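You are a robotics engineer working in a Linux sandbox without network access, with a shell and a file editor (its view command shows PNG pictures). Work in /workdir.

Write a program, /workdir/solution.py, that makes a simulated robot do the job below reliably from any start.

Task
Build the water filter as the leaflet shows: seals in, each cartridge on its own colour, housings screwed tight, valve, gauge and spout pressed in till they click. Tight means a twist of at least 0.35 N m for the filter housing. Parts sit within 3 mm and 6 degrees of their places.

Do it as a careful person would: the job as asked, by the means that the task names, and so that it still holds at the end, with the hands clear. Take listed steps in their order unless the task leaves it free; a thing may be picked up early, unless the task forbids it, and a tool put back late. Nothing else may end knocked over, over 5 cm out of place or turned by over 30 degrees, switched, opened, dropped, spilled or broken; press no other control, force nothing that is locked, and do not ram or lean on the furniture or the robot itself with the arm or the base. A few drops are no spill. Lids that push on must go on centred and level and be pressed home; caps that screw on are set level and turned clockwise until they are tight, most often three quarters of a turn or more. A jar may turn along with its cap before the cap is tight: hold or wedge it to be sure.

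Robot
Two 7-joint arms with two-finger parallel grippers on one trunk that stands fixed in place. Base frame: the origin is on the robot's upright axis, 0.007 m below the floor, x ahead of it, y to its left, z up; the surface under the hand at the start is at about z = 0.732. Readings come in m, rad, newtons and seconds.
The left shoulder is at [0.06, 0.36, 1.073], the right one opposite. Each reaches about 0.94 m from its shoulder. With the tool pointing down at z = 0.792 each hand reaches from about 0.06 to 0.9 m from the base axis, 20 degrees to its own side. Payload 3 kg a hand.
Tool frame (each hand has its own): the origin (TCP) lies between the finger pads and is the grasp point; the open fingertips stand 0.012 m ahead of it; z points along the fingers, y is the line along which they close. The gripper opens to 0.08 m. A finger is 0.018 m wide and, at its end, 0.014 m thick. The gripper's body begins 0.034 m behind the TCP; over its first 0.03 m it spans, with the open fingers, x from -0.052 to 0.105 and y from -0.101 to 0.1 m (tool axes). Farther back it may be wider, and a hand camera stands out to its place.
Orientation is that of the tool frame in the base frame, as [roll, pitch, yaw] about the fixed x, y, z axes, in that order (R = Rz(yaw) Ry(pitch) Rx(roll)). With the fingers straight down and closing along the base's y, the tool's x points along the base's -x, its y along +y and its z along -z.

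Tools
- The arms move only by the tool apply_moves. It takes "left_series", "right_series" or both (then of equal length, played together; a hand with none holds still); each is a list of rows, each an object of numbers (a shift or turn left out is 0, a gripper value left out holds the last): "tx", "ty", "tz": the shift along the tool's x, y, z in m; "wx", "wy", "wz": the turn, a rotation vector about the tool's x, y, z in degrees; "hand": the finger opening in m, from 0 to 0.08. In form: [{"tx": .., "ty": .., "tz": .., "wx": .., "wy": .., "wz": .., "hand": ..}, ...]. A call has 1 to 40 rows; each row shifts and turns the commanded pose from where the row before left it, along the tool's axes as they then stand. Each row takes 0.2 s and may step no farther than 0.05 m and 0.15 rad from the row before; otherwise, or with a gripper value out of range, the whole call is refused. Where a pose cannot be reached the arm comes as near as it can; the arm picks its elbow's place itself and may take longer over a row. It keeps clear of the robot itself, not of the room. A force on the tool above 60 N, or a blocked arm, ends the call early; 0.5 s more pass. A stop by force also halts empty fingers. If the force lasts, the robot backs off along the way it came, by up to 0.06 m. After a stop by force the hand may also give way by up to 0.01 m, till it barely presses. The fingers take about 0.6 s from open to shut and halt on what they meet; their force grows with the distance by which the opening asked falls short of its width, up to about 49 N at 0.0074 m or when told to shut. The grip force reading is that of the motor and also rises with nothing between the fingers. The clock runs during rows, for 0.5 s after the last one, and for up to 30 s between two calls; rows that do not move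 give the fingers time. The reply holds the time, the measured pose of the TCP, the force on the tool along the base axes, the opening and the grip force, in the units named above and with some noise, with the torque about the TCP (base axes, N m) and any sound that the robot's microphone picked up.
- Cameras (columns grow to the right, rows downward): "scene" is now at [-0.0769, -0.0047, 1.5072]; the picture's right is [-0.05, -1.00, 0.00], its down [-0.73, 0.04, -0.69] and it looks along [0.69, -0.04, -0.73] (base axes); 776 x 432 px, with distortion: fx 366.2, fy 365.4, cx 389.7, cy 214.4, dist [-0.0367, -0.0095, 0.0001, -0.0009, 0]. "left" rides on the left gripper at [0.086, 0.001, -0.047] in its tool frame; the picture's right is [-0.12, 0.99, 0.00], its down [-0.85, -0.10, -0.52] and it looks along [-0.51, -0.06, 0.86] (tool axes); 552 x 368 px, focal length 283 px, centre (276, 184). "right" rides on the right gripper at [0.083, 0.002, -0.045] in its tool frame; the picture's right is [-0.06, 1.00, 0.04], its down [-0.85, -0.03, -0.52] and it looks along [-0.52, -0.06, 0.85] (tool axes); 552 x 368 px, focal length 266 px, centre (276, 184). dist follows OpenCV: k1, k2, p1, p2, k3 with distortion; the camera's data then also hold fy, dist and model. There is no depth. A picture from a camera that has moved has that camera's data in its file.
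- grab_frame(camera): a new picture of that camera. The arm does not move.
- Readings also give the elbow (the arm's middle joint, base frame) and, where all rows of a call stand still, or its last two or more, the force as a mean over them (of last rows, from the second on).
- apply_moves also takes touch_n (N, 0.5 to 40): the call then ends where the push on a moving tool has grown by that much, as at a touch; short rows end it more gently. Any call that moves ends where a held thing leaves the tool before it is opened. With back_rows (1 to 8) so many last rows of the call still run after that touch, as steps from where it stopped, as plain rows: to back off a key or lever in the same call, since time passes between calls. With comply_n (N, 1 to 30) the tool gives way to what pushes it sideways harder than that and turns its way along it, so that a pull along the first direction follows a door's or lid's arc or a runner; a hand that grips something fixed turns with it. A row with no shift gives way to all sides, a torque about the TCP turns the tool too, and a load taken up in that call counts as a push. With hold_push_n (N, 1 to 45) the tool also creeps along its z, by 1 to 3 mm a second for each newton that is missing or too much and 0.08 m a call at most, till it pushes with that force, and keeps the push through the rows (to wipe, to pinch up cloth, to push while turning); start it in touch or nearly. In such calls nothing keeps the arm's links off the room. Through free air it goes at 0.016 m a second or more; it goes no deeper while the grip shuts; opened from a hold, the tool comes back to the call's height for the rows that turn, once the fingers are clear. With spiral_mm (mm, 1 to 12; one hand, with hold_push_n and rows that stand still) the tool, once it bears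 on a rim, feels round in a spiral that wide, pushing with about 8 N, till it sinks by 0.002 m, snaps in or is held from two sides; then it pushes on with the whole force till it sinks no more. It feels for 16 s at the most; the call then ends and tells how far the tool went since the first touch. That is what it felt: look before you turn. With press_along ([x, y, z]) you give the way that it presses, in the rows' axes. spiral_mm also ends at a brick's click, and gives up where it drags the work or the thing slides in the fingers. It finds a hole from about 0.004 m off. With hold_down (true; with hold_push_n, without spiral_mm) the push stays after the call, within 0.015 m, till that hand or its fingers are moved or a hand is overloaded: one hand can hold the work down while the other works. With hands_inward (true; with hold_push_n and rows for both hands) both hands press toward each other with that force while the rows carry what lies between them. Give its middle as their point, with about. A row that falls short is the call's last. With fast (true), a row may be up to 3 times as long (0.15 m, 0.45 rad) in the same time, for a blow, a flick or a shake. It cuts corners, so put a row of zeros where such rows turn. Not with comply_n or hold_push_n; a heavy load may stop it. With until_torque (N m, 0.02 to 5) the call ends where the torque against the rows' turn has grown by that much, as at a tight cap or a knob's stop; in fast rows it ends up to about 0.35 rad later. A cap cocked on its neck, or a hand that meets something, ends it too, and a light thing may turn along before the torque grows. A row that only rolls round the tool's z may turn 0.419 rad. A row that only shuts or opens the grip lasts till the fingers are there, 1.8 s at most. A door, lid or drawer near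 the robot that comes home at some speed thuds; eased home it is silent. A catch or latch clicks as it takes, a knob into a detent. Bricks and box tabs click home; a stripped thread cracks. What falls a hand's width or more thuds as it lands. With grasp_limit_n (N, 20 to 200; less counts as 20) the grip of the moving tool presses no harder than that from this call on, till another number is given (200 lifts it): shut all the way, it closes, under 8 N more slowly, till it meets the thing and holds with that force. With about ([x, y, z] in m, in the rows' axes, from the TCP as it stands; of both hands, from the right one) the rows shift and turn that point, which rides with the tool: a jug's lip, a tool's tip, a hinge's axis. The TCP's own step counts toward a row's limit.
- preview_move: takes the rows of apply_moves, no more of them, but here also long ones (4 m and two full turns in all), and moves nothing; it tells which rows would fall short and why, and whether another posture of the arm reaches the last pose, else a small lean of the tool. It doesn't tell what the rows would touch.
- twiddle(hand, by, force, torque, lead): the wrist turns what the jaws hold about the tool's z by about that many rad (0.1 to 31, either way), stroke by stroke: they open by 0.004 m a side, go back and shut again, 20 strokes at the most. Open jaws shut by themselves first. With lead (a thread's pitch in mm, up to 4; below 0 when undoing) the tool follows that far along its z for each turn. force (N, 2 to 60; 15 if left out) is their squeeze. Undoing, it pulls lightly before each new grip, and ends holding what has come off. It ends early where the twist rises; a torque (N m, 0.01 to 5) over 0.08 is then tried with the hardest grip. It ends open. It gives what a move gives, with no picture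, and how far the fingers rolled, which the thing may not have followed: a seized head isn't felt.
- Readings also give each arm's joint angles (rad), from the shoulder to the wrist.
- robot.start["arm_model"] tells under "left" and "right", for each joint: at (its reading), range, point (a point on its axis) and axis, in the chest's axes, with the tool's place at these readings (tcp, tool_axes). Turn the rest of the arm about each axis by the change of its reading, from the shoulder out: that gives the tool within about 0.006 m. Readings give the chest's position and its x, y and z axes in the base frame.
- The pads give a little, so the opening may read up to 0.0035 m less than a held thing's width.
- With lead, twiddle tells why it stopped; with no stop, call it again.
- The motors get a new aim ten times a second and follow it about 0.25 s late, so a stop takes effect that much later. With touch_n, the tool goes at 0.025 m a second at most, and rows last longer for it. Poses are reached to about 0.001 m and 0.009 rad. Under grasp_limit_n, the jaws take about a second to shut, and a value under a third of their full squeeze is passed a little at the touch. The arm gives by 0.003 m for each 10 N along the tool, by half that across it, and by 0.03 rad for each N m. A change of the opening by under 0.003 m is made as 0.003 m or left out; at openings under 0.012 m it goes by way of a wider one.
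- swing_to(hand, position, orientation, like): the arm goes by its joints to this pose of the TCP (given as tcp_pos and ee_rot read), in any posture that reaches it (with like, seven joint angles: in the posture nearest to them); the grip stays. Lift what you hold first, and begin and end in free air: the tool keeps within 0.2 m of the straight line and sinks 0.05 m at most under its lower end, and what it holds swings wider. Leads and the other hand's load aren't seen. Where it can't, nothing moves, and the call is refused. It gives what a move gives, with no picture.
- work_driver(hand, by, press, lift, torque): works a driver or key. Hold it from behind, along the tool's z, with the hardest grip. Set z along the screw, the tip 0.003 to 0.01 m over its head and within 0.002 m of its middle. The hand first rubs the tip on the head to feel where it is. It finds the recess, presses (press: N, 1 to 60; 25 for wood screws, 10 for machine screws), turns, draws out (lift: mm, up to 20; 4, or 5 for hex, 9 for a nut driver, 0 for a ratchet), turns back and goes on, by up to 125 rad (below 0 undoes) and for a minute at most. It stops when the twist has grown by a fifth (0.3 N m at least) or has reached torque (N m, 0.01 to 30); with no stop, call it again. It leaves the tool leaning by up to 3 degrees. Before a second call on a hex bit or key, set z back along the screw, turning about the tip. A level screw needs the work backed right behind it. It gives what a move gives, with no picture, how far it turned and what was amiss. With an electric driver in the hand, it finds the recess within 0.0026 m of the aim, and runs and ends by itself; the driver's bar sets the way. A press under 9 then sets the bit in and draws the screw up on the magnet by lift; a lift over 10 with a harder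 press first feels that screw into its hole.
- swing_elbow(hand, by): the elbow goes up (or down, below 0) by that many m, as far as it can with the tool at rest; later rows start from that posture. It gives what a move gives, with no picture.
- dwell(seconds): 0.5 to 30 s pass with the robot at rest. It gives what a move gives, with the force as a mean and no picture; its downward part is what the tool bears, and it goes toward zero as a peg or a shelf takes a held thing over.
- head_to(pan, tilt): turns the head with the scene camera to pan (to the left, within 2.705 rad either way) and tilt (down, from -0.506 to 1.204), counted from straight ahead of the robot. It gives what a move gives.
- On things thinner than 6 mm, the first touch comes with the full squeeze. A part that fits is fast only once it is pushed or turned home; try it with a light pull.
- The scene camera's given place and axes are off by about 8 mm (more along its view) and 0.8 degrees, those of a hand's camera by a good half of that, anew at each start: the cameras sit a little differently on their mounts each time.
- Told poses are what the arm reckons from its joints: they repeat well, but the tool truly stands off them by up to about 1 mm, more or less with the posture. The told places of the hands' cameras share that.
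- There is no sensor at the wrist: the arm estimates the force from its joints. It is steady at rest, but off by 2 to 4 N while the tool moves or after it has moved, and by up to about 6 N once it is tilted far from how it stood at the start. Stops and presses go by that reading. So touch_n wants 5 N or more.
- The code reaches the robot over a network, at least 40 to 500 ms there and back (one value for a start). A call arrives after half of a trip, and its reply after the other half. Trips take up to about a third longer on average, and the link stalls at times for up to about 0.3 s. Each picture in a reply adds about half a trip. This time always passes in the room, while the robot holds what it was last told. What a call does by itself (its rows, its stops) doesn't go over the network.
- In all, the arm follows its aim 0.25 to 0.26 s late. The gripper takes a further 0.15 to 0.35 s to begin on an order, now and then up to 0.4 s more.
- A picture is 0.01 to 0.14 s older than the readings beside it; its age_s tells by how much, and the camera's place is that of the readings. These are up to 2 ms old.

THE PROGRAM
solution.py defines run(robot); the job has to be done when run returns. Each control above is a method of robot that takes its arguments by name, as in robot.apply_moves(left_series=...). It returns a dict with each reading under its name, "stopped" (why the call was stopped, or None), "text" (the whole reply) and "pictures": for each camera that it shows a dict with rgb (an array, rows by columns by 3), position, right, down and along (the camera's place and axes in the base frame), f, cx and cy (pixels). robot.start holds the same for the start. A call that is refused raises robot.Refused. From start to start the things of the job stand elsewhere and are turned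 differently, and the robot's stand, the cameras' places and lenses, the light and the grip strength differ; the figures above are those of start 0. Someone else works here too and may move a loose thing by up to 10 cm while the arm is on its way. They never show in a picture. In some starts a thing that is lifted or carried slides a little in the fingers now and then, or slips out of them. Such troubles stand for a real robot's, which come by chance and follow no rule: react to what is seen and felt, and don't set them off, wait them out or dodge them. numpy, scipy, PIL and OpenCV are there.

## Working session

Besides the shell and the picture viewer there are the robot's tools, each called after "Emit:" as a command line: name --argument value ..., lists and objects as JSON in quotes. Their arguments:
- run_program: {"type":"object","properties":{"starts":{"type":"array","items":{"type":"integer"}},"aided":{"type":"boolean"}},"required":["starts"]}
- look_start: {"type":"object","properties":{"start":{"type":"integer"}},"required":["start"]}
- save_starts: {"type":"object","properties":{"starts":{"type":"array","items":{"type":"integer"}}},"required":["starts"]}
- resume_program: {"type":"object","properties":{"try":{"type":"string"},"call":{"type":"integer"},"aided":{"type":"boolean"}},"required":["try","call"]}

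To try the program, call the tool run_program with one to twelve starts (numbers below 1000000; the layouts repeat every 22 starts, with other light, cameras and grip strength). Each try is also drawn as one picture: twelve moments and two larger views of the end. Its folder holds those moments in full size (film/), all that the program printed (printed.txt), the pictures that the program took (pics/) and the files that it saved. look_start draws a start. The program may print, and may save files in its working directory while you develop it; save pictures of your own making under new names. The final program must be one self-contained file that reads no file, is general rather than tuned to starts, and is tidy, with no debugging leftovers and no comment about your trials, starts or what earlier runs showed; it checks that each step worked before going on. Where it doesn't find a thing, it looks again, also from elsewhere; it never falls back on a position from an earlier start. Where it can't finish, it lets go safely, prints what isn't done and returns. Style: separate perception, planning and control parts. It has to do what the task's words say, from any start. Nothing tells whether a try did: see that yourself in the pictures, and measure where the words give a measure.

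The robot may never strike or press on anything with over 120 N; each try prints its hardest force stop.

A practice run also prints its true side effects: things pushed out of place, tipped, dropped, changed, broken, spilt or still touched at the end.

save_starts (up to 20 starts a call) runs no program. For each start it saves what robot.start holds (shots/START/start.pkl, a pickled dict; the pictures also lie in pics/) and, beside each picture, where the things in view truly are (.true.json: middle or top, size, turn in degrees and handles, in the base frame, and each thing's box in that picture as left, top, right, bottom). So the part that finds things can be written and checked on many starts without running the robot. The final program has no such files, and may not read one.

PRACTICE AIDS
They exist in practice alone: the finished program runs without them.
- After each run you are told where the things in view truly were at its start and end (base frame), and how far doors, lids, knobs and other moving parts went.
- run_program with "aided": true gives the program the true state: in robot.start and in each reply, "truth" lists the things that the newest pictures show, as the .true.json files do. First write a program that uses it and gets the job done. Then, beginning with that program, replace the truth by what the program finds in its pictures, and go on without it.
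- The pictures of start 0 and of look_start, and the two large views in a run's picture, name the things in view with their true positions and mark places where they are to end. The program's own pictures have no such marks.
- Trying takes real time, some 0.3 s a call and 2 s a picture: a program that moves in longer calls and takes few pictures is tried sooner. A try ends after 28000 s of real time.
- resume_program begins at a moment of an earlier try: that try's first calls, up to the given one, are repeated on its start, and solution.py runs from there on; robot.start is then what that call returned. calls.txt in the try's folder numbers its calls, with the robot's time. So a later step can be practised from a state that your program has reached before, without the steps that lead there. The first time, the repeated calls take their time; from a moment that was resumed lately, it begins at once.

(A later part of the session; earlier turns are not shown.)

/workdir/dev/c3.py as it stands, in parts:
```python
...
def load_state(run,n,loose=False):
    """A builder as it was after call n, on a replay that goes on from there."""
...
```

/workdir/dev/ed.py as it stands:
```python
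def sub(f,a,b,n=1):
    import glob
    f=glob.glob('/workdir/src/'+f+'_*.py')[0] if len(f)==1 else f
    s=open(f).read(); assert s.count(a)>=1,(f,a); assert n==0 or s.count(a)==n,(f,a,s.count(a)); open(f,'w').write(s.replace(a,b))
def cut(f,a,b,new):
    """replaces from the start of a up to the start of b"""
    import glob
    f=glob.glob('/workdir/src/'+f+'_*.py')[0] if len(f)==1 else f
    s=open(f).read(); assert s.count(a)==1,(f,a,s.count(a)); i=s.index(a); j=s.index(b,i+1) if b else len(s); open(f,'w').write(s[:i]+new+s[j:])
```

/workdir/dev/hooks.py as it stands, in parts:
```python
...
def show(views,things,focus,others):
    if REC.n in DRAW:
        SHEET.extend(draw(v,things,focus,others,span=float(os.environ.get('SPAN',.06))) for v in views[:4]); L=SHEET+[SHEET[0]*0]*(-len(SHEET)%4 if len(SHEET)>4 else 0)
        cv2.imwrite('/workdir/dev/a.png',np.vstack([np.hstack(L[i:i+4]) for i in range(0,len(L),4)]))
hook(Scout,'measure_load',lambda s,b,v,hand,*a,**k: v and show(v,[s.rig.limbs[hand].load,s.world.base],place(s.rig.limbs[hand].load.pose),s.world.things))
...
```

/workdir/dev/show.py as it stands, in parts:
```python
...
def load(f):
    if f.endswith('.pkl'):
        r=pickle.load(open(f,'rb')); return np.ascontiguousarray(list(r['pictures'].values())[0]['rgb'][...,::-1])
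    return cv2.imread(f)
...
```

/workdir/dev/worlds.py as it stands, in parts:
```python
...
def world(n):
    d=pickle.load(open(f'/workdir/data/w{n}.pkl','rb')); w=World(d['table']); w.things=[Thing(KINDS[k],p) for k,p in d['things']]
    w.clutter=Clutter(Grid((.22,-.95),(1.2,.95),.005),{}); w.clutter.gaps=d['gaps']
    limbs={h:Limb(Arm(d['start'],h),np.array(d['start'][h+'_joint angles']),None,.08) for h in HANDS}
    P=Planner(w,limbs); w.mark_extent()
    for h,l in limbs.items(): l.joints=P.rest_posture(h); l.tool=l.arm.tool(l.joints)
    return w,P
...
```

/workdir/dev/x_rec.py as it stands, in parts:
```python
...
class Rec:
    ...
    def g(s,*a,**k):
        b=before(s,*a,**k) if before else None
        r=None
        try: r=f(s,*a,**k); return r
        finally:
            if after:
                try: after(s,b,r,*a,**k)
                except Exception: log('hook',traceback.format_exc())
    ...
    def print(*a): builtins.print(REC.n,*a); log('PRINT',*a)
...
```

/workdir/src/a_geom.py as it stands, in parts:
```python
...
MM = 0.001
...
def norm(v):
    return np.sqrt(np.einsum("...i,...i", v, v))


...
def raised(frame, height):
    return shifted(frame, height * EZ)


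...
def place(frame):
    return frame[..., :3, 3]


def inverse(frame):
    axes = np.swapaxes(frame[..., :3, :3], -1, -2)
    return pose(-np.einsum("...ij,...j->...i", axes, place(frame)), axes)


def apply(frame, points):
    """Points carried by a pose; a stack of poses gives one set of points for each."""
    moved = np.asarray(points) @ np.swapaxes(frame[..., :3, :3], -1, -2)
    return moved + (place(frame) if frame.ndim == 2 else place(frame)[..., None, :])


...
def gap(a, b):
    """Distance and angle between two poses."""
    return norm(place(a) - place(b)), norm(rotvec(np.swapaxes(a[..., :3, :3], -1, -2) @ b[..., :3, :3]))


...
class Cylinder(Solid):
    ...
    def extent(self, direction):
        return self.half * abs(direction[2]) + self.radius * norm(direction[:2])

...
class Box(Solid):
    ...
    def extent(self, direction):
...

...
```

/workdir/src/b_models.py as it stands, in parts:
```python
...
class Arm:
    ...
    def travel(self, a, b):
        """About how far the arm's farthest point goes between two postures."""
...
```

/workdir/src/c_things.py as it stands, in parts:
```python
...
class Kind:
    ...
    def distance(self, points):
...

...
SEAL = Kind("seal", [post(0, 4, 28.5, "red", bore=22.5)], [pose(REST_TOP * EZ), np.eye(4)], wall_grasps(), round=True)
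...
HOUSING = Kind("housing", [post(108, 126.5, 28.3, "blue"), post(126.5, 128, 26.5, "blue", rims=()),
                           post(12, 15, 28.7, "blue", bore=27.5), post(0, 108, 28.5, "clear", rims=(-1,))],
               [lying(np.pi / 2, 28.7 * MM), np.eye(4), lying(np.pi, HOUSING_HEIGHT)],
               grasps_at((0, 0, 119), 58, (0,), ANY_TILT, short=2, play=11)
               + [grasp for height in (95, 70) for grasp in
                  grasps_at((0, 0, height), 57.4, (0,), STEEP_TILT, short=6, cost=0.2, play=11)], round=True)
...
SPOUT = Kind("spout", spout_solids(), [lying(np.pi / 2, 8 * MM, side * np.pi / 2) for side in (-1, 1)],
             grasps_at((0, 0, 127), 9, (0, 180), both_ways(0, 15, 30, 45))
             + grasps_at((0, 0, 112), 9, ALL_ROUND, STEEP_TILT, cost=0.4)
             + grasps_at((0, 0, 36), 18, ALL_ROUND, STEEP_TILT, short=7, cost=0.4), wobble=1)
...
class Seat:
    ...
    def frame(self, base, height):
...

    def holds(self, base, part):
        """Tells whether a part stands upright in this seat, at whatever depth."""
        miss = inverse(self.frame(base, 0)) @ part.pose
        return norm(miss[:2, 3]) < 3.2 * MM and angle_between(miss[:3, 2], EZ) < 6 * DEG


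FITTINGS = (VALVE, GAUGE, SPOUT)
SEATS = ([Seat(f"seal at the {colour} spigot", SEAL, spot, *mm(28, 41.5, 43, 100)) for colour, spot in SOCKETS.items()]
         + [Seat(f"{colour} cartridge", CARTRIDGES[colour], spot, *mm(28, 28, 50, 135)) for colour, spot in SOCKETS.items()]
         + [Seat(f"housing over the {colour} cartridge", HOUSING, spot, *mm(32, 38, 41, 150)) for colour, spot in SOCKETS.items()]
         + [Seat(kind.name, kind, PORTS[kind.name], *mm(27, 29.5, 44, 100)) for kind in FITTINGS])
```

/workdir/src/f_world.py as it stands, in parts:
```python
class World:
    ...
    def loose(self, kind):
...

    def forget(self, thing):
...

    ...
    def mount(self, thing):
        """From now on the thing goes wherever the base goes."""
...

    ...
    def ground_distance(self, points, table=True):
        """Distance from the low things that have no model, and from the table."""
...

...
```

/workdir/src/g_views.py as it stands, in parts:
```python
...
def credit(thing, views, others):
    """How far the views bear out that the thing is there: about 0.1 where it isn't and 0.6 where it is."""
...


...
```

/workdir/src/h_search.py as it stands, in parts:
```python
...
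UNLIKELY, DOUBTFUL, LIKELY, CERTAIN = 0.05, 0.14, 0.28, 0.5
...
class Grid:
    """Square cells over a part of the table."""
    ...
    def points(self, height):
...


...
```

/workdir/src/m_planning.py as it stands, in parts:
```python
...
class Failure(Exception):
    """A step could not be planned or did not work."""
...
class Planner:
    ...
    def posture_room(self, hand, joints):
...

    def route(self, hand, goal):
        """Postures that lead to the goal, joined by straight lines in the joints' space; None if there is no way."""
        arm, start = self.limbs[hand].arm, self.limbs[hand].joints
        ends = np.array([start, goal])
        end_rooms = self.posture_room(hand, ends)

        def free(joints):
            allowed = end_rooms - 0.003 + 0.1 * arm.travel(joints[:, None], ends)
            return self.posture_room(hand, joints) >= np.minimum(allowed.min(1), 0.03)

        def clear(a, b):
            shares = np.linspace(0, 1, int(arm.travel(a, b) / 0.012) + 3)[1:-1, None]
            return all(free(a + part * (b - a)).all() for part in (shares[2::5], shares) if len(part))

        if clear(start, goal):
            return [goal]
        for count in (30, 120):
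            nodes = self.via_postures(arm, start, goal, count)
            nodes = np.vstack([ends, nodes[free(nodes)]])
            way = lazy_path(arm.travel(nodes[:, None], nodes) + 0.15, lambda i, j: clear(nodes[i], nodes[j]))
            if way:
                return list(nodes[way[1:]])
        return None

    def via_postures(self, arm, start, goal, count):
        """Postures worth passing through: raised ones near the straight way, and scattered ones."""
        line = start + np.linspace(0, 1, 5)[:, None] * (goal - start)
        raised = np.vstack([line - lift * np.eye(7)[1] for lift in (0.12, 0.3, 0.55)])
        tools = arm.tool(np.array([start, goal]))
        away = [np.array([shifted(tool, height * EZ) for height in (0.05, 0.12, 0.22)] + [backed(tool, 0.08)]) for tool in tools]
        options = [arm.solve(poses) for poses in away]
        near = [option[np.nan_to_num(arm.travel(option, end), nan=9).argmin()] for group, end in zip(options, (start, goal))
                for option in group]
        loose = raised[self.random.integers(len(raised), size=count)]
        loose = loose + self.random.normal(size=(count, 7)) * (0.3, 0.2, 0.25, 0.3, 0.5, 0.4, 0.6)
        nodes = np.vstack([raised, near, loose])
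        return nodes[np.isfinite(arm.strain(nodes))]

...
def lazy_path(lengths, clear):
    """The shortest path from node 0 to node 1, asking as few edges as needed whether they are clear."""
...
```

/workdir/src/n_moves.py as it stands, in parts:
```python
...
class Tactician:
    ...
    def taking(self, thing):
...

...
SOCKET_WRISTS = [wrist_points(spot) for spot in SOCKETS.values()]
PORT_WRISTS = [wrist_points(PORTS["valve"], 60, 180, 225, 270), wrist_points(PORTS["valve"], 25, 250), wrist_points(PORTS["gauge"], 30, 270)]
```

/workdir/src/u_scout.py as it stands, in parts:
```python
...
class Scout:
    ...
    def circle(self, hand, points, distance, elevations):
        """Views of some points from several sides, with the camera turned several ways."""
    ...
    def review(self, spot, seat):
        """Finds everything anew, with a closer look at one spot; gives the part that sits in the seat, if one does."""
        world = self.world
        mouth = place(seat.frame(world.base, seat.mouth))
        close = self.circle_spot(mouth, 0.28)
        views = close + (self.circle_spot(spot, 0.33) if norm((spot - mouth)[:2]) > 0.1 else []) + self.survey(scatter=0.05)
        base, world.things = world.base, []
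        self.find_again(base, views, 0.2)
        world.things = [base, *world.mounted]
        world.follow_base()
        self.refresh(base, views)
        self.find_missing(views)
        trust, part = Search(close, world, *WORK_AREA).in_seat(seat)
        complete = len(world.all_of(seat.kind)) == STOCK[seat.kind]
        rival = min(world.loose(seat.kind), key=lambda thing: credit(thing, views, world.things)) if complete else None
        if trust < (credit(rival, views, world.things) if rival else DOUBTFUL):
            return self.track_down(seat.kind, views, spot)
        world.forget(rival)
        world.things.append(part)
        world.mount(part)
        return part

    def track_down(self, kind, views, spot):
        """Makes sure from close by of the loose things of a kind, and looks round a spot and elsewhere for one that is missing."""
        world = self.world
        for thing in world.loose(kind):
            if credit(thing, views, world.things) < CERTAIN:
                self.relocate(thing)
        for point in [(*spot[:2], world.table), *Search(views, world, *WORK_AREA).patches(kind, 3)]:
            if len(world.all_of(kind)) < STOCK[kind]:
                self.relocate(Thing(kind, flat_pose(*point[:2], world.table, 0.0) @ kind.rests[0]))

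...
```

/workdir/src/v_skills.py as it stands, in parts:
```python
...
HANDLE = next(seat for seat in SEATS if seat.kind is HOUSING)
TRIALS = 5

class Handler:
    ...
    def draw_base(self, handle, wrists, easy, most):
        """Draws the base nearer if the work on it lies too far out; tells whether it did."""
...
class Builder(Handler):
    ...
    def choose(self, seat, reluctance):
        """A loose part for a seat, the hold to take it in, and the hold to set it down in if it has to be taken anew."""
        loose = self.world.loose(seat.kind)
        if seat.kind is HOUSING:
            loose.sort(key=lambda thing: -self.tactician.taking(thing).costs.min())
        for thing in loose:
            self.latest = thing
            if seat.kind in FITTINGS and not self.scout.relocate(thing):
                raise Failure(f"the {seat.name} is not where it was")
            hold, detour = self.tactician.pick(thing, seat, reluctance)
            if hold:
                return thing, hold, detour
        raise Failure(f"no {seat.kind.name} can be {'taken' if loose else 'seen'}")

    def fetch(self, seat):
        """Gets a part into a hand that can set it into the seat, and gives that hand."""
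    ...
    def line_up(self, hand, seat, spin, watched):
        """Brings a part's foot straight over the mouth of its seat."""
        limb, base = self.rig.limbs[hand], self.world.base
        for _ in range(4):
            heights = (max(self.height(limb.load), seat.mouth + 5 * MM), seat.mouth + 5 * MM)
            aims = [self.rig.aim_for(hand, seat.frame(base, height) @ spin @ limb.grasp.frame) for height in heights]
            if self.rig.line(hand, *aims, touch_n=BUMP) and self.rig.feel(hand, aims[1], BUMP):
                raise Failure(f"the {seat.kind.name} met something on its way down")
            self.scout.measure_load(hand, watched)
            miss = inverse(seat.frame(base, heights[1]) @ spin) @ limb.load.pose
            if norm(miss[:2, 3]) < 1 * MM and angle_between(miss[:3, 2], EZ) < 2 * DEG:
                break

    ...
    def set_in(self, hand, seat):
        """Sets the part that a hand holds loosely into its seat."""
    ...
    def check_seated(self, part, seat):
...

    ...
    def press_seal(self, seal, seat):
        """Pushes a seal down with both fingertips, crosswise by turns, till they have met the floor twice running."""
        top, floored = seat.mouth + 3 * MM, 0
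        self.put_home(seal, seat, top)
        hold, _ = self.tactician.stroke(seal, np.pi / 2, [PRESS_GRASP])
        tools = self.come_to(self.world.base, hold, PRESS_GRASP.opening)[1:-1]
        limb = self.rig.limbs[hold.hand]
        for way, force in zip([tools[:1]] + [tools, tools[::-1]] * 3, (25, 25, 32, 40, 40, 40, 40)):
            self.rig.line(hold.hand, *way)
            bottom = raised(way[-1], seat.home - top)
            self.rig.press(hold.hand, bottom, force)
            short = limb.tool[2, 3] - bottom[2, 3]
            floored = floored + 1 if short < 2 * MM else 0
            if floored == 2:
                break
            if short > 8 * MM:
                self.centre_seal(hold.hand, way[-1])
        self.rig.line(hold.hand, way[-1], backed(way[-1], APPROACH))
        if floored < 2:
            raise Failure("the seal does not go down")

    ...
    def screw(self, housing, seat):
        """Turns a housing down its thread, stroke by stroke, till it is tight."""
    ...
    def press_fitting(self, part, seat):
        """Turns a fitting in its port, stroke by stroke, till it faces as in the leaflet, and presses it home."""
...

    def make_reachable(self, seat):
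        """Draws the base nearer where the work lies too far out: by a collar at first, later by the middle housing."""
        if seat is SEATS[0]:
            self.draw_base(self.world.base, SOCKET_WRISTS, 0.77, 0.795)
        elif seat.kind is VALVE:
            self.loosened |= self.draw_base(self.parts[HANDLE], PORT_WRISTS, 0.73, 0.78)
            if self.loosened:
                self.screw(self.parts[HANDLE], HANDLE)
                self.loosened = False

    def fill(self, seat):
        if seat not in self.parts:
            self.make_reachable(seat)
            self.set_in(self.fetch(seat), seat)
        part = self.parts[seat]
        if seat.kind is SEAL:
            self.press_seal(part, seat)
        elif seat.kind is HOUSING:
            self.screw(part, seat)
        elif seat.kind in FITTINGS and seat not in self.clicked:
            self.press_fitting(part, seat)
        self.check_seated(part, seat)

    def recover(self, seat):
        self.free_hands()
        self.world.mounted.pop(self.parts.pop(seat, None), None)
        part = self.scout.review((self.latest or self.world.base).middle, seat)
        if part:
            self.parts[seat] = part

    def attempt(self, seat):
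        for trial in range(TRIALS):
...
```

```bash
cd /workdir/dev && export OMP_NUM_THREADS=1 && python - <<'E'
from ed import *
sub('v','TRIALS = 5','TRIALS = 8')
sub('v','''        """Brings a part's foot straight over the mouth of its seat."""
        limb, base = self.rig.limbs[hand], self.world.base
        for _ in range(4):''','''        """Brings a part's foot straight over the mouth of its seat."""
        limb, base, start = self.rig.limbs[hand], self.world.base, self.world.base.pose
        for _ in range(4):''')
sub('v','''            miss = inverse(seat.frame(base, heights[1]) @ spin) @ limb.load.pose
''','''            if gap(start, base.pose)[0] > 10 * MM:
                raise Failure(f"the base moves away under the {seat.kind.name}")
            miss = inverse(seat.frame(base, heights[1]) @ spin) @ limb.load.pose
''')
cut('v','''    def make_reachable''','''    def recover''','''    def make_reachable(self, seat):
        """Draws the base nearer where the work lies too far out: by the middle collar while that is bare, later by its housing."""
        wrists, easy, most = (PORT_WRISTS, 0.73, 0.78) if seat.kind in FITTINGS else (SOCKET_WRISTS, 0.77, 0.795)
        if HANDLE in self.done and seat.kind is not SPOUT:
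            self.loosened |= self.draw_base(self.parts[HANDLE], wrists, easy, most)
            if self.loosened:
                self.screw(self.parts[HANDLE], HANDLE)
                self.loosened = False
        elif all(filled.kind is SEAL for filled in self.parts):
            self.draw_base(self.world.base, wrists, easy, most)

    def fill(self, seat):
        self.make_reachable(seat)
        if seat not in self.parts:
            self.set_in(self.fetch(seat), seat)
        part = self.parts[seat]
        if seat.kind is SEAL:
            self.press_seal(part, seat)
        elif seat.kind is HOUSING:
            self.screw(part, seat)
        elif seat.kind in FITTINGS and seat not in self.clicked:
            self.press_fitting(part, seat)
        self.check_seated(part, seat)

''')
sub('v','''            loose.sort(key=lambda thing: -self.tactician.taking(thing).costs.min())
''','''            loose.sort(key=lambda thing: -self.tactician.taking(thing).costs.min())
        loose.sort(key=lambda thing: seat.distance(self.world.base, thing) > 0.06)
''')
sub('v','(25, 25, 32, 40, 40, 40, 40)','(25, 25, 32, 36, 36, 36, 36)')
sub('c','''    def holds(self, base, part):''','''    def distance(self, base, thing):
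        """How far a thing's middle is from this seat's axis."""
        return norm((thing.middle - place(self.frame(base, 0)))[:2])

    def holds(self, base, part):''')
cut('u','''        if trust < (credit(rival''','''    def track_down''','''        if trust > (credit(rival, views, world.things) if rival else DOUBTFUL):
            world.forget(rival)
            world.things.append(part)
            return part
        self.track_down(seat.kind, views, spot)
        return next((seal for seal in world.loose(SEAL) if seat.kind is SEAL and seat.distance(base, seal) < 16 * MM), None)

''')
sub('v','''        if part:
            self.parts[seat] = part
''','''        if part:
            self.parts[seat] = part
            self.world.mount(part)
''')
E
cd /workdir; cat > /tmp/t8.py <<'E'
exec(open('/workdir/dev/c3.py').read())
b=load_state('034_start7',354); w=b.world
b.scout.relocate=lambda t:True
thing,hold,_=b.choose(SEATS[6],0); print(hold.hand,hold.cost,hold.joints[0],b.planner.posture_room(hold.hand,hold.joints))
for i in range(10):
    t0=time.time(); r=b.planner.route(hold.hand,hold.joints[0]); print(r and len(r),'%.1f'%(time.time()-t0))
E
python /tmp/t8.py
```

```text
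right 3.963925619532092 [ 0.36  0.71  0.88  2.19 -1.73  0.94 -0.88] [0.03 0.   0.01]
3 0.4
None 2.3
None 2.2
4 1.8
None 2.0
3 1.8
3 1.9
3 0.6
3 0.5
None 2.6
```

```bash
cd /workdir/dev && export OMP_NUM_THREADS=1 && python - <<'E'
from ed import *
sub('m','for count in (30, 120):','for count in (30, 30, 40, 40, 60, 60, 120):')
sub('m','''        loose = raised[self.random.integers(len(raised), size=count)]
        loose = loose + self.random.normal(size=(count, 7)) * (0.3, 0.2, 0.25, 0.3, 0.5, 0.4, 0.6)
''','''        loose = self.random.choice(np.vstack([raised, near]), count)
        loose = loose + self.random.normal(size=(count, 7)) * (0.3, 0.2, 0.25, 0.3, 0.5, 0.4, 0.6)
''')
sub('m','for height in (0.05, 0.12, 0.22)]','for height in (0.05, 0.12, 0.22, 0.34)]')
E
cd /workdir; python /tmp/t8.py; cat dev/q1.py
```

```text
right 3.963925619532092 [ 0.36  0.71  0.88  2.19 -1.73  0.94 -0.88] [0.03 0.   0.01]
None 6.1
2 2.4
3 3.3
None 5.7
3 5.4
None 6.0
3 3.3
None 6.4
2 5.3
4 2.1
from worlds import *
for n in map(int,sys.argv[1:]):
    w,P=world(n); T=Tactician(P); out=[]; t0=time.time(); done=[]
    def drag(handle,W,*a):
      out.append('%.3f'%T.stretch(w.base.pose,W))
      for _ in range(2):
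        h=T.drag(handle,W,*a)
        if h: 
          f=h.tools[-2]@inverse(h.tools[1])@w.base.pose; g=gap(f,w.base.pose); w.base.pose=f; w.follow_base(); out.append('DRAG %.0f/%.0f c%.1f ->%.3f'%(g[0]*1e3,g[1]/DEG,h.cost,T.stretch(f,W)))
    drag(w.base,SOCKET_WRISTS,.77,.795)
    for seat in SEATS:
        if seat.kind is VALVE: drag(done[6],PORT_WRISTS,.73,.78)
        ts=[t for t in w.all_of(seat.kind) if t not in done]
        for t in sorted(ts,key=lambda t:-T.taking(t).costs.min()) if seat.kind is HOUSING else ts:
            h,D=T.pick(t,seat,0)
            if h: break
        s=f"{seat.kind.name[:2]}:"+(f"{h.hand[0]}{np.degrees(h.grasp.tilt):.0f}/{(D or h).cost:.1f}" if h else f"X")+'D'*bool(D)
        t.pose=seat.frame(w.base,seat.home); done.append(t); w.mount(t)
        if t.kind is HOUSING:
            try: h,ang=T.stroke(t,-4.3,[g for g in t.kind.grasps if g.tilt<.01]); s+=f"[{-ang:.1f}/{h.cost:.1f}]" if h.cost>1.1 else ''
            except Failure: s+='[X]'
        if t.kind in FITTINGS or t.kind is HOUSING or not h or h.cost>1.5: out.append(s)
    print(n,' '.join(out),'t%.0f'%(time.time()-t0),flush=True)
```

```bash
cd /workdir/dev && export OMP_NUM_THREADS=1 && python - <<'E'
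from ed import *
cut('m','''    def route(self''','''    def via_postures''','''    def route(self, hand, goal):
        """Postures that lead to the goal, joined by straight lines in the joints' space; None if there is no way."""
        tries = ((0.03, 30), (0.03, 80), (0.02, 30), (0.02, 80), (0.012, 30), (0.012, 80))
        return next(filter(None, (self.route_within(hand, goal, margin, count) for margin, count in tries)), None)

    def route_within(self, hand, goal, margin, count):
        """A route that keeps a margin except near its ends, among so many scattered postures."""
        arm, start = self.limbs[hand].arm, self.limbs[hand].joints
        ends = np.array([start, goal])
        end_rooms = self.posture_room(hand, ends)

        def free(joints):
            allowed = end_rooms - 0.003 + 0.1 * arm.travel(joints[:, None], ends)
            return self.posture_room(hand, joints) >= np.minimum(allowed.min(1), margin)

        def clear(a, b):
            shares = np.linspace(0, 1, int(arm.travel(a, b) / 0.012) + 3)[1:-1, None]
            return all(free(a + part * (b - a)).all() for part in (shares[2::5], shares) if len(part))

        if clear(start, goal):
            return [goal]
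        nodes = self.via_postures(arm, start, goal, count)
        nodes = np.vstack([ends, nodes[free(nodes)]])
        way = lazy_path(arm.travel(nodes[:, None], nodes) + 0.15, lambda i, j: clear(nodes[i], nodes[j]))
        return way and list(nodes[way[1:]])

''')
sub('m','self.random.choice(np.vstack([raised, near]), count)','self.random.choice(raised, count)')
E
cd /workdir; python /tmp/t8.py; cd dev; (python q1.py 5 6 7 8 9 10 11 12 13 > /tmp/p1.txt 2>&1 & python q1.py 14 15 16 17 19 20 21 > /tmp/p2.txt 2>&1; wait; cat /tmp/p1.txt /tmp/p2.txt)
```

```text
right 3.963925619532092 [ 0.36  0.71  0.88  2.19 -1.73  0.94 -0.88] [0.03 0.   0.01]
3 0.5
3 1.6
3 1.6
2 2.2
3 4.3
2 1.3
3 1.5
2 2.4
2 3.1
2 3.5
5 0.667 ho:l90/3.1 ho:r66/1.3 ho:r66/1.5 0.646 va:r66/10.7D ga:r54/1.3 sp:r0/0.4 t20
6 0.700 ho:l90/2.8 ho:l66/1.5 ho:r78/1.3 0.584 va:r90/11.0D ga:r66/3.7 sp:r0/0.2 t20
7 0.710 ho:r90/12.7D ho:r90/2.4 ho:l54/1.2 0.803 DRAG 50/56 c1.6 ->0.727 va:r66/6.9 ga:l30/4.6D sp:r30/0.8 t24
8 0.702 ho:r66/3.6 ho:l90/6.4D ho:l78/2.1 0.826 DRAG 136/99 c2.7 ->0.710 va:r90/13.4D ga:r66/2.0 sp:r45/1.9 t27
9 0.684 ho:l66/1.8 ho:l42/1.8 ho:l54/1.2 0.831 DRAG 95/54 c1.8 ->0.729 va:X ga:r30/0.8 sp:r0/0.4 t19
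10 0.715 ho:r54/4.9 ho:r78/1.8 ho:l0/0.3 0.528 va:r66/8.9 ga:r66/1.4 sp:r0/0.3 t23
11 0.635 ho:r90/4.3 ho:l66/1.8 ho:l0/0.2 0.516 va:l105/10.6D ga:r54/1.5 sp:r0/0.3 t23
12 0.529 ho:l66/1.4 ho:l66/1.3 ho:l0/0.4 0.441 va:r105/10.3D ga:r20/1.2 sp:r0/0.7 t22
13 0.794 bl:X wh:l42/4.1 ho:l66/5.1 ho:r10/0.5 ho:X 0.954 DRAG 176/141 c4.6 ->0.673 va:l42/12.7D ga:X sp:l15/0.7 t23
14 0.580 ho:r66/1.2 ho:r66/1.5 ho:l0/0.3 0.431 va:r90/11.1D ga:l54/1.5 sp:r0/0.3 t23
15 0.619 ho:r90/3.0 ho:l78/1.5 ho:r42/0.9 0.567 va:r105/12.7D ga:r54/1.0 sp:r0/0.3 t20
16 0.822 DRAG 75/68 c1.9 ->0.769 ho:r90/3.7 ho:r54/1.3 ho:l42/1.1 0.857 DRAG 37/59 c1.3 ->0.709 va:l78/10.2D ga:r90/6.5D sp:r15/0.5 t27
17 0.702 ho:r54/1.7 ho:l42/0.9 ho:r42/0.9 0.503 va:r120/11.3D ga:r66/5.1D sp:r42/2.1 t23
19 0.753 ho:l54/1.7 ho:l66/5.6D ho:l42/0.8 0.915 DRAG 82/123 c2.5 ->0.712 va:X ga:r78/5.1D sp:r45/2.7 t30
20 0.874 se:r24/4.3 se:r24/4.7 se:r24/3.8 ho:r78/2.1[X] ho:l42/4.6D[X] ho:r42/0.9[X] 0.742 va:r105/10.7D ga:l42/4.6D sp:r30/1.3 t29
21 0.482 ho:l78/1.5 ho:l54/1.2 ho:r42/1.0 0.625 va:r66/5.8 ga:r54/0.9 sp:r0/0.8 t16
```

```bash
cd /workdir/dev; cat worlds.py; sed -n '/^class Arm/,/^def finger_balls/p' ../src/a_geom.py | head -150; sed -n '/^@dataclass/,/^class Kind/p' ../src/c_things.py | head -60
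```

```text
from vis import *
KINDS={k.name:k for k in [BASE,SEAL,HOUSING,VALVE,GAUGE,SPOUT,BLOCK,REST,LEAFLET,*CARTRIDGES.values()]}
def world(n):
    d=pickle.load(open(f'/workdir/data/w{n}.pkl','rb')); w=World(d['table']); w.things=[Thing(KINDS[k],p) for k,p in d['things']]
    w.clutter=Clutter(Grid((.22,-.95),(1.2,.95),.005),{}); w.clutter.gaps=d['gaps']
    limbs={h:Limb(Arm(d['start'],h),np.array(d['start'][h+'_joint angles']),None,.08) for h in HANDS}
    P=Planner(w,limbs); w.mark_extent()
    for h,l in limbs.items(): l.joints=P.rest_posture(h); l.tool=l.arm.tool(l.joints)
    return w,P
if __name__=='__main__':
  for n in map(int,sys.argv[1:]):
    d,cams,views=survey(n); w=World(.727); lo,hi=(.22,-.95),(1.2,.95)
    s,base=Search(views,w,lo,hi).find(BASE,2,height=12)
    for r in (15,5): fit([on_table(base,15,8,12,.2)]+[Unknown(cams[h],3,.3) for h in HANDS],views,[],r*MM)
    w.table=base.pose[2,3]; w.things.append(base)
    for kind in (LEAFLET,BLOCK,SEAL,SEAL,SEAL,REST,HOUSING,HOUSING,HOUSING,*CARTRIDGES.values(),VALVE,GAUGE,SPOUT,LEAFLET):
        S=Search(views,w,*((lo,hi) if kind is LEAFLET else ((.25,-.72),(1.05,.65))))
        if kind is SPOUT: s,t=S.best([(1,Thing(SPOUT,w.all_of(BLOCK)[0].pose@turned(EZ,a)@SPOUT_IN_BLOCK)) for a in (0,np.pi)],tilt=3)
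        else: s,t=S.find(kind,12 if 'black' in kind.name else 5)
        if t is not None and (kind is not LEAFLET or s>.28): w.things.append(t)
    w.clutter=Search(views,w,lo,hi).clutter()
    pickle.dump(dict(table=w.table,things=[(t.kind.name,t.pose) for t in w.things],gaps=w.clutter.gaps,start=d['start']),open(f'/workdir/data/w{n}.pkl','wb'))
@dataclass(eq=False)
class Grasp:
    """The tool's pose on a thing. To take a flat thing it aims lower by the sink, so that the fingertips touch down."""
    frame: np.ndarray
    width: float
    opening: float
    cost: float = 0.0
    sink: float = 0.0

    @property
    def tilt(self):
        return angle_between(self.frame[:3, 2], -EZ)

    @property
    def release(self):
        """The opening at which the fingers just let go."""
        return min(self.width + 8 * MM, 2.05 * self.width, MAX_OPENING)


def grasps_at(point, width, turns, tilts, short=0.0, cost=0.0, play=9, lean=0):
    """Grasps whose fingers close level round a point; in millimetres and degrees.

    At no turn they close along y. A tilt takes the hand away from the thing's z axis, and it stays short of that axis.
    A lean turns all of this about x.
    """
    centre = pose(mm(*point)) @ turned(EX, lean * DEG)
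    return [Grasp(centre @ turned(EZ, turn * DEG) @ pose(np.sign(tilt) * short * MM * EX) @ turned(EY, tilt * DEG) @ DOWN,
                  width * MM, min((width + 2 * play) * MM, MAX_OPENING), cost + 0.3 * abs(tilt * DEG))
            for turn, tilt in itertools.product(turns, tilts)]


def both_ways(*values):
    return sorted({sign * value for value in values for sign in (-1, 1)})


def wall_grasps():
    """Pinches on a seal's wall, with the lowest corner of the fingers level with its underside."""
    result = []
    for side, tilt in itertools.product((-1, 1), np.array(both_ways(0, 12, 24, 36)) * DEG):
        corner = 7 * np.tanh(tilt / (15 * DEG))
        height = 0.8 + (9 - abs(corner)) * abs(np.sin(tilt))
        frame = pose(mm(0, side * 25.5, height)) @ turned(EY, tilt) @ DOWN @ pose(mm(corner, 0, -12))
        result.append(Grasp(frame, 6 * MM, 16 * MM, 8 * tilt ** 2, 1.8 * MM))
    return result


def valve_grasps(turns, tilts, **options):
    """Grasps between the end of the valve's outlet and the far side of its body."""
    result = []
    for turn in turns:
        across = heading((turn % 180 + 90) * DEG)
        outlet, body = np.array([-24, 5.5 * np.sign(across[1].round(6)), 0]), -9 * across
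        result += grasps_at((outlet + body) / 2 + 36 * EZ, (outlet - body) @ across, (turn,), tilts, play=7, **options)
    return result


@dataclass(eq=False)
class Kind:
@dataclass(eq=False)
class Thing:
```

```bash
cd /workdir/dev; sed -n '145,222p' ../src/c_things.py; grep -n "def strain" -A14 ../src/*.py | cut -d- -f3- ; cat > /tmp/map.py <<'E'
import sys; sys.path.insert(0,'/workdir/dev')
from worlds import *
ims=[]
for n in map(int,sys.argv[1:]):
    w,P=world(n); g=Grid((0,-.75),(1.1,.65),.0025); im=np.full(g.shape+(3,),200,np.uint8)
    for h in (.02,.1):
        pts=g.points(w.table+h); im[w.ground_distance(pts,False)<0]=(120,120,120) if h<.05 else (60,60,60)
    for t in w.things:
        for h in (.005,.02,.05,.1,.2):
            im[t.kind.distance(apply(inverse(t.pose),g.points(w.table+h)))<.002]={'base':(255,255,255),'housing':(255,100,0),'seal':(0,0,255),'valve':(255,0,255),'gauge':(0,160,0),'leaflet':(150,220,220),'black cartridge':(0,0,0),'orange cartridge':(0,140,255),'white cartridge':(255,255,200)}.get(t.kind.name,(60,110,160))
    for l in P.limbs.values():
        c=((l.arm.shoulder[:2]-g.low)/g.step).astype(int)[::-1]; cv2.circle(im,tuple(map(int,c)),int(.78/g.step),(0,0,0))
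    cv2.polylines(im,[((w.extent.points[np.array(s)]-g.low)/g.step).astype(np.int32)[:,::-1] for s in w.extent.convex_hull],False,(0,255,0))
    im=im[::-1,::-1].copy(); cv2.putText(im,str(n),(5,25),0,1,(0,0,0),2); ims.append(im)
cv2.imwrite('/workdir/dev/a.png',np.vstack([np.hstack(ims[i:i+2]) for i in range(0,len(ims),2)]))
E
OMP_NUM_THREADS=1 python /tmp/map.py 9 13 19 20
```

```text
SOCKETS = {"black": mm(0, 22, 0), "white": mm(-86, 22, 0), "orange": mm(86, 22, 0)}
PORTS = {"valve": mm(-115, -44, 0), "gauge": mm(-43, -44, 0), "spout": mm(115, -44, 0)}
COLLAR_TOP, REST_TOP, HOUSING_HEIGHT = mm(42, 14, 128)


def base_solids():
    solids = [RoundedBox(mm(-134.5, -63.5, 4), mm(134.5, 63.5, 28), 4 * MM, "white")]
    for colour, (x, y, _) in SOCKETS.items():
        solids += [post(28, 42, 36, "white", x / MM, y / MM, bore=31.3, rims=(1,)), post(28, 47.5, 6.2, colour, x / MM, y / MM)]
    return solids + [post(28, 44, 10.8, colour, x / MM, y / MM) for colour, (x, y, _) in zip(("blue", "black", "metal"), PORTS.values())]


def spout_solids():
    bend = [mm(30 - 30 * np.cos(angle), 0, 121.5 + 30 * np.sin(angle)) for angle in np.linspace(0, np.pi, 9)]
    line = [mm(0, 0, 48), *bend, mm(60, 0, 113)]
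    return ([post(0, 18, 4.75, "metal"), post(18, 48, 9, "metal")]
            + [Cylinder(a, b, 4.5 * MM, "metal", rims=()) for a, b in zip(line, line[1:])])


ALL_ROUND = range(0, 360, 30)
ANY_TILT = both_ways(0, 10, 20, 30, 42, 54, 66, 78, 90)
SOME_TILT = both_ways(20, 30, 42, 54, 66)
STEEP_TILT = both_ways(42, 54, 66, 78, 90, 105, 120)

BASE = Kind("base", base_solids(), [np.eye(4)],
            [grasp for x in (0, -86, 86) for grasp in
             grasps_at((x, 22, 44), 72, range(0, 360, 15), both_ways(0, 12, 24, 36), cost=abs(x) / 100)])
SEAL = Kind("seal", [post(0, 4, 28.5, "red", bore=22.5)], [pose(REST_TOP * EZ), np.eye(4)], wall_grasps(), round=True)
CARTRIDGES = {colour: Kind(f"{colour} cartridge", [post(0, 100, 19.5, colour, bore=7)], [np.eye(4), lying(np.pi / 2, 19.5 * MM)],
                           grasps_at((0, 0, 86), 39, (0,), ANY_TILT, play=12)
                           + grasps_at((0, 0, 92), 39, (0,), STEEP_TILT, short=9, cost=0.8)
                           + grasps_at((0, 0, 60), 39, (0,), STEEP_TILT, cost=0.3, play=12), round=True, usual=1)
              for colour in SOCKETS}
HOUSING = Kind("housing", [post(108, 126.5, 28.3, "blue"), post(126.5, 128, 26.5, "blue", rims=()),
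                           post(12, 15, 28.7, "blue", bore=27.5), post(0, 108, 28.5, "clear", rims=(-1,))],
               [lying(np.pi / 2, 28.7 * MM), np.eye(4), lying(np.pi, HOUSING_HEIGHT)],
               grasps_at((0, 0, 119), 58, (0,), ANY_TILT, short=2, play=11)
               + [grasp for height in (95, 70) for grasp in
                  grasps_at((0, 0, height), 57.4, (0,), STEEP_TILT, short=6, cost=0.2, play=11)], round=True)
VALVE = Kind("valve", [post(0, 18, 4.75, "white"), post(18, 45, 9, "white"), Box(mm(-16, -3.5, 46), mm(7, 3.5, 53), "blue"),
                       Cylinder(mm(-24, 0, 35), mm(-7, 0, 35), 5.5 * MM, "white", rims=(-1,))],
             [lying(np.pi / 2, 9 * MM, side * np.pi / 2) for side in (-1, 1)] + [lying(np.pi / 2, 9 * MM)],
             grasps_at((0, 0, 36), 18, (0, 180), ANY_TILT) + grasps_at((0, 0, 36), 18, (0, 180), STEEP_TILT, short=6.5, cost=0.2)
             + valve_grasps((90, 270), ANY_TILT, cost=0.2) + valve_grasps((90, 270), STEEP_TILT, short=6.5, cost=0.3)
             + grasps_at((0, 0, 36), 18, both_ways(17, 163), SOME_TILT, cost=0.6)
             + valve_grasps(both_ways(45, 60, 75, 105, 120, 135), SOME_TILT, cost=0.9)
             + grasps_at((0, 0, 6), 9.5, (0, 90, 180, 270), both_ways(78, 90, 105, 120, 135), short=6.5, cost=0.8, play=7))
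GAUGE = Kind("gauge", [post(25, 43, 17, "black"), post(43, 43.5, 15.3, "white", rims=(1,)), post(0, 18, 4.75, "brass"),
                       post(18, 25, 7.6, "brass")],
             [lying(66 * DEG, 4.3 * MM), lying(np.pi / 2, 17 * MM), lying(np.pi, 43.5 * MM)],
             grasps_at((0, 0, 36), 34, (0,), ANY_TILT + both_ways(105, 120))
             + grasps_at((0, 0, 35), 34, (0,), STEEP_TILT, short=6, cost=0.4, play=6)
             + grasps_at((0, -22, 34), 18.5, (0, 180), both_ways(0, 15, 30), short=6, cost=1, play=7, lean=90), round=True)
DIAL_MARKS = mm(0, 0, 43.5) + MM * np.vstack([np.arange(2, 11)[:, None] * heading(210 * DEG),
                                              11.8 * heading(np.arange(-30, 211, 30) * DEG)])
SPOUT = Kind("spout", spout_solids(), [lying(np.pi / 2, 8 * MM, side * np.pi / 2) for side in (-1, 1)],
             grasps_at((0, 0, 127), 9, (0, 180), both_ways(0, 15, 30, 45))
             + grasps_at((0, 0, 112), 9, ALL_ROUND, STEEP_TILT, cost=0.4)
             + grasps_at((0, 0, 36), 18, ALL_ROUND, STEEP_TILT, short=7, cost=0.4), wobble=1)
BLOCK = Kind("block", [Box(mm(-22, -100, 4), mm(22, 100, 22), "wood"), Box(mm(-30, -100, 0), mm(30, 100, 4), "wood")], [np.eye(4)])
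SPOUT_IN_BLOCK = pose(mm(0, 70, 4)) @ turned(EY, 3 * DEG)
REST = Kind("rest", [Box(mm(-125, -12.5, 0), mm(125, 12.5, 14), "wood")], [np.eye(4)])
BOARD = pose(mm(0, -96, 1)) @ turned(EX, -29.5 * DEG)
LEAFLET = Kind("leaflet", [Box(mm(-210, 0, 0), mm(210, 2, 303), "paper", BOARD),
                           Box(mm(-210, -94, 0), mm(210, 96, 2), "paper")], [np.eye(4)],
               bulk=[Box(mm(-140, -30, 0), mm(140, 0, 240), "paper", pose(mm(0, 96, 0)) @ turned(EX, 10 * DEG))])
UNSEEN = Kind("space not yet seen", [Box((0.22, -0.9, 0), (1.4, 0.9, 0.29), "clear")], [np.eye(4)])


@dataclass(eq=False)
class Thing:
    kind: Kind
    pose: np.ndarray

    @property
    def middle(self):
        return apply(self.pose, self.kind.middle)
../src/b_models.py:117:    def strain(self, joints):
        """How awkward postures are; infinite at the joints' limits and for a straight arm."""
        room = np.minimum(joints - self.limits[:, 0], self.limits[:, 1] - joints)
        room[..., 3] = np.minimum(room[..., 3], joints[..., 3] - self.STRAIGHT_ELBOW)
        cost = 0.2 * joints[..., 0] ** 2 + 0.25 * joints[..., 2] ** 2 + 0.12 * joints[..., 4] ** 2
        cost += 12 * (np.maximum(0.5 - room, 0) ** 2).sum(-1)
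        return np.where(room.min(-1) > 0.14, cost, np.inf)

    def travel(self, a, b):
        """About how far the arm's farthest point goes between two postures."""
        return norm((a - b) * self.LEVERS)
```

View /workdir/dev/a.png

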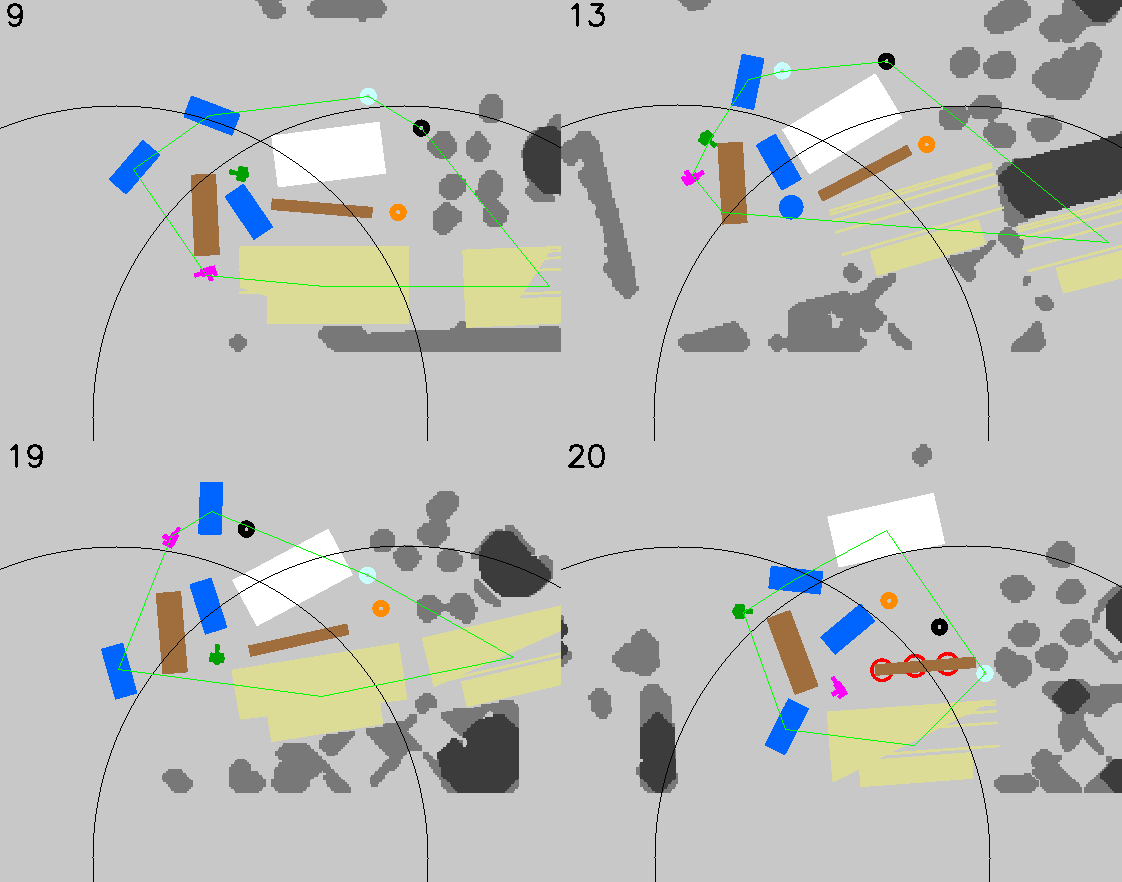

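Emit:
save_starts --starts '[35,57,42,64,31,41]'

```text
shots/35: start.pkl, pics/000_scene.true.json, pics/000_right.true.json, pics/000_left.true.json
shots/57: start.pkl, pics/000_scene.true.json, pics/000_right.true.json, pics/000_left.true.json
shots/42: start.pkl, pics/000_scene.true.json, pics/000_right.true.json, pics/000_left.true.json
shots/64: start.pkl, pics/000_scene.true.json, pics/000_right.true.json, pics/000_left.true.json
shots/31: start.pkl, pics/000_scene.true.json, pics/000_right.true.json, pics/000_left.true.json
shots/41: start.pkl, pics/000_scene.true.json, pics/000_right.true.json, pics/000_left.true.json
```

```bash
cd /workdir; python - <<'E'
import json,glob
for ss in ((13,35,57),(20,42,64),(9,31),(19,41)):
  for s in ss:
    T={}
    for f in glob.glob(f'shots/{s}/**/*.true.json',recursive=True):
        d=json.load(open(f)); d=d if isinstance(d,list) else d.get('things',d)
        for t in d:
            c=t.get('centre') or t.get('middle')
            if c and any(k in t['name'] for k in ('base','cartridge','housing','valve','gauge')): T[t['name'],round(c[0],2),round(c[1],2)]=t.get('yaw',t.get('turn'))
    print(s,' '.join(f"{k[0].split()[0 if 'cart' in k[0] else -1][:4]}({k[1]},{k[2]},{v:.0f})" for k,v in sorted(T.items())))
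E
```

```text
13 blac(0.94,-0.16,-109) base(0.79,-0.05,121) hous(0.58,0.08,16) hous(0.69,0.11,120) hous(0.9,0.18,78) valv(0.66,0.32,-148) oran(0.74,-0.26,31) gaug(0.75,0.28,151) whit(0.92,0.1,178)
35 blac(0.94,-0.16,-109) base(0.79,-0.05,121) hous(0.58,0.08,16) hous(0.69,0.11,120) hous(0.9,0.18,78) valv(0.66,0.32,-147) oran(0.74,-0.26,31) gaug(0.75,0.27,163) whit(0.92,0.1,178)
57 blac(0.94,-0.16,-109) base(0.79,-0.05,121) hous(0.58,0.08,16) hous(0.69,0.11,120) hous(0.9,0.18,78) valv(0.66,0.32,-145) oran(0.74,-0.26,31) gaug(0.75,0.28,163) whit(0.92,0.1,178)
20 blac(0.64,-0.29,-179) base(0.88,-0.16,-77) hous(0.38,0.09,-117) hous(0.63,-0.07,39) hous(0.75,0.07,174) valv(0.48,-0.04,-55) oran(0.7,-0.17,78) gaug(0.67,0.19,-111) whit(0.52,-0.41,55)
42 blac(0.64,-0.3,-179) base(0.88,-0.16,-77) hous(0.38,0.09,-117) hous(0.63,-0.07,39) hous(0.75,0.06,174) valv(0.48,-0.04,-57) oran(0.7,-0.17,78) gaug(0.67,0.19,-111) whit(0.52,-0.41,55)
64 blac(0.64,-0.29,-179) base(0.88,-0.16,-77) hous(0.38,0.09,-117) hous(0.63,-0.07,39) hous(0.75,0.07,174) valv(0.48,-0.04,-55) oran(0.7,-0.17,78) gaug(0.67,0.19,-111) whit(0.52,-0.41,55)
9 blac(0.78,-0.4,16) base(0.71,-0.17,97) hous(0.57,0.03,124) hous(0.68,0.32,-131) hous(0.81,0.12,159) valv(0.41,0.14,19) oran(0.57,-0.34,117) gaug(0.67,0.06,101) whit(0.86,-0.27,172)
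31 blac(0.78,-0.4,16) base(0.71,-0.17,97) hous(0.57,0.03,124) hous(0.68,0.32,-131) hous(0.81,0.12,159) valv(0.41,0.14,16) oran(0.57,-0.34,117) gaug(0.67,0.06,101) whit(0.86,-0.27,172)
19 blac(0.88,0.04,151) base(0.76,-0.08,118) hous(0.53,0.35,106) hous(0.69,0.13,107) hous(0.93,0.12,-92) valv(0.86,0.22,-118) oran(0.68,-0.3,-179) gaug(0.57,0.11,18) whit(0.76,-0.27,164)
41 blac(0.88,0.04,151) base(0.76,-0.08,118) hous(0.53,0.35,106) hous(0.69,0.13,107) hous(0.93,0.12,-92) valv(0.86,0.22,-121) oran(0.68,-0.3,-179) gaug(0.57,0.11,18) whit(0.76,-0.27,164)
```

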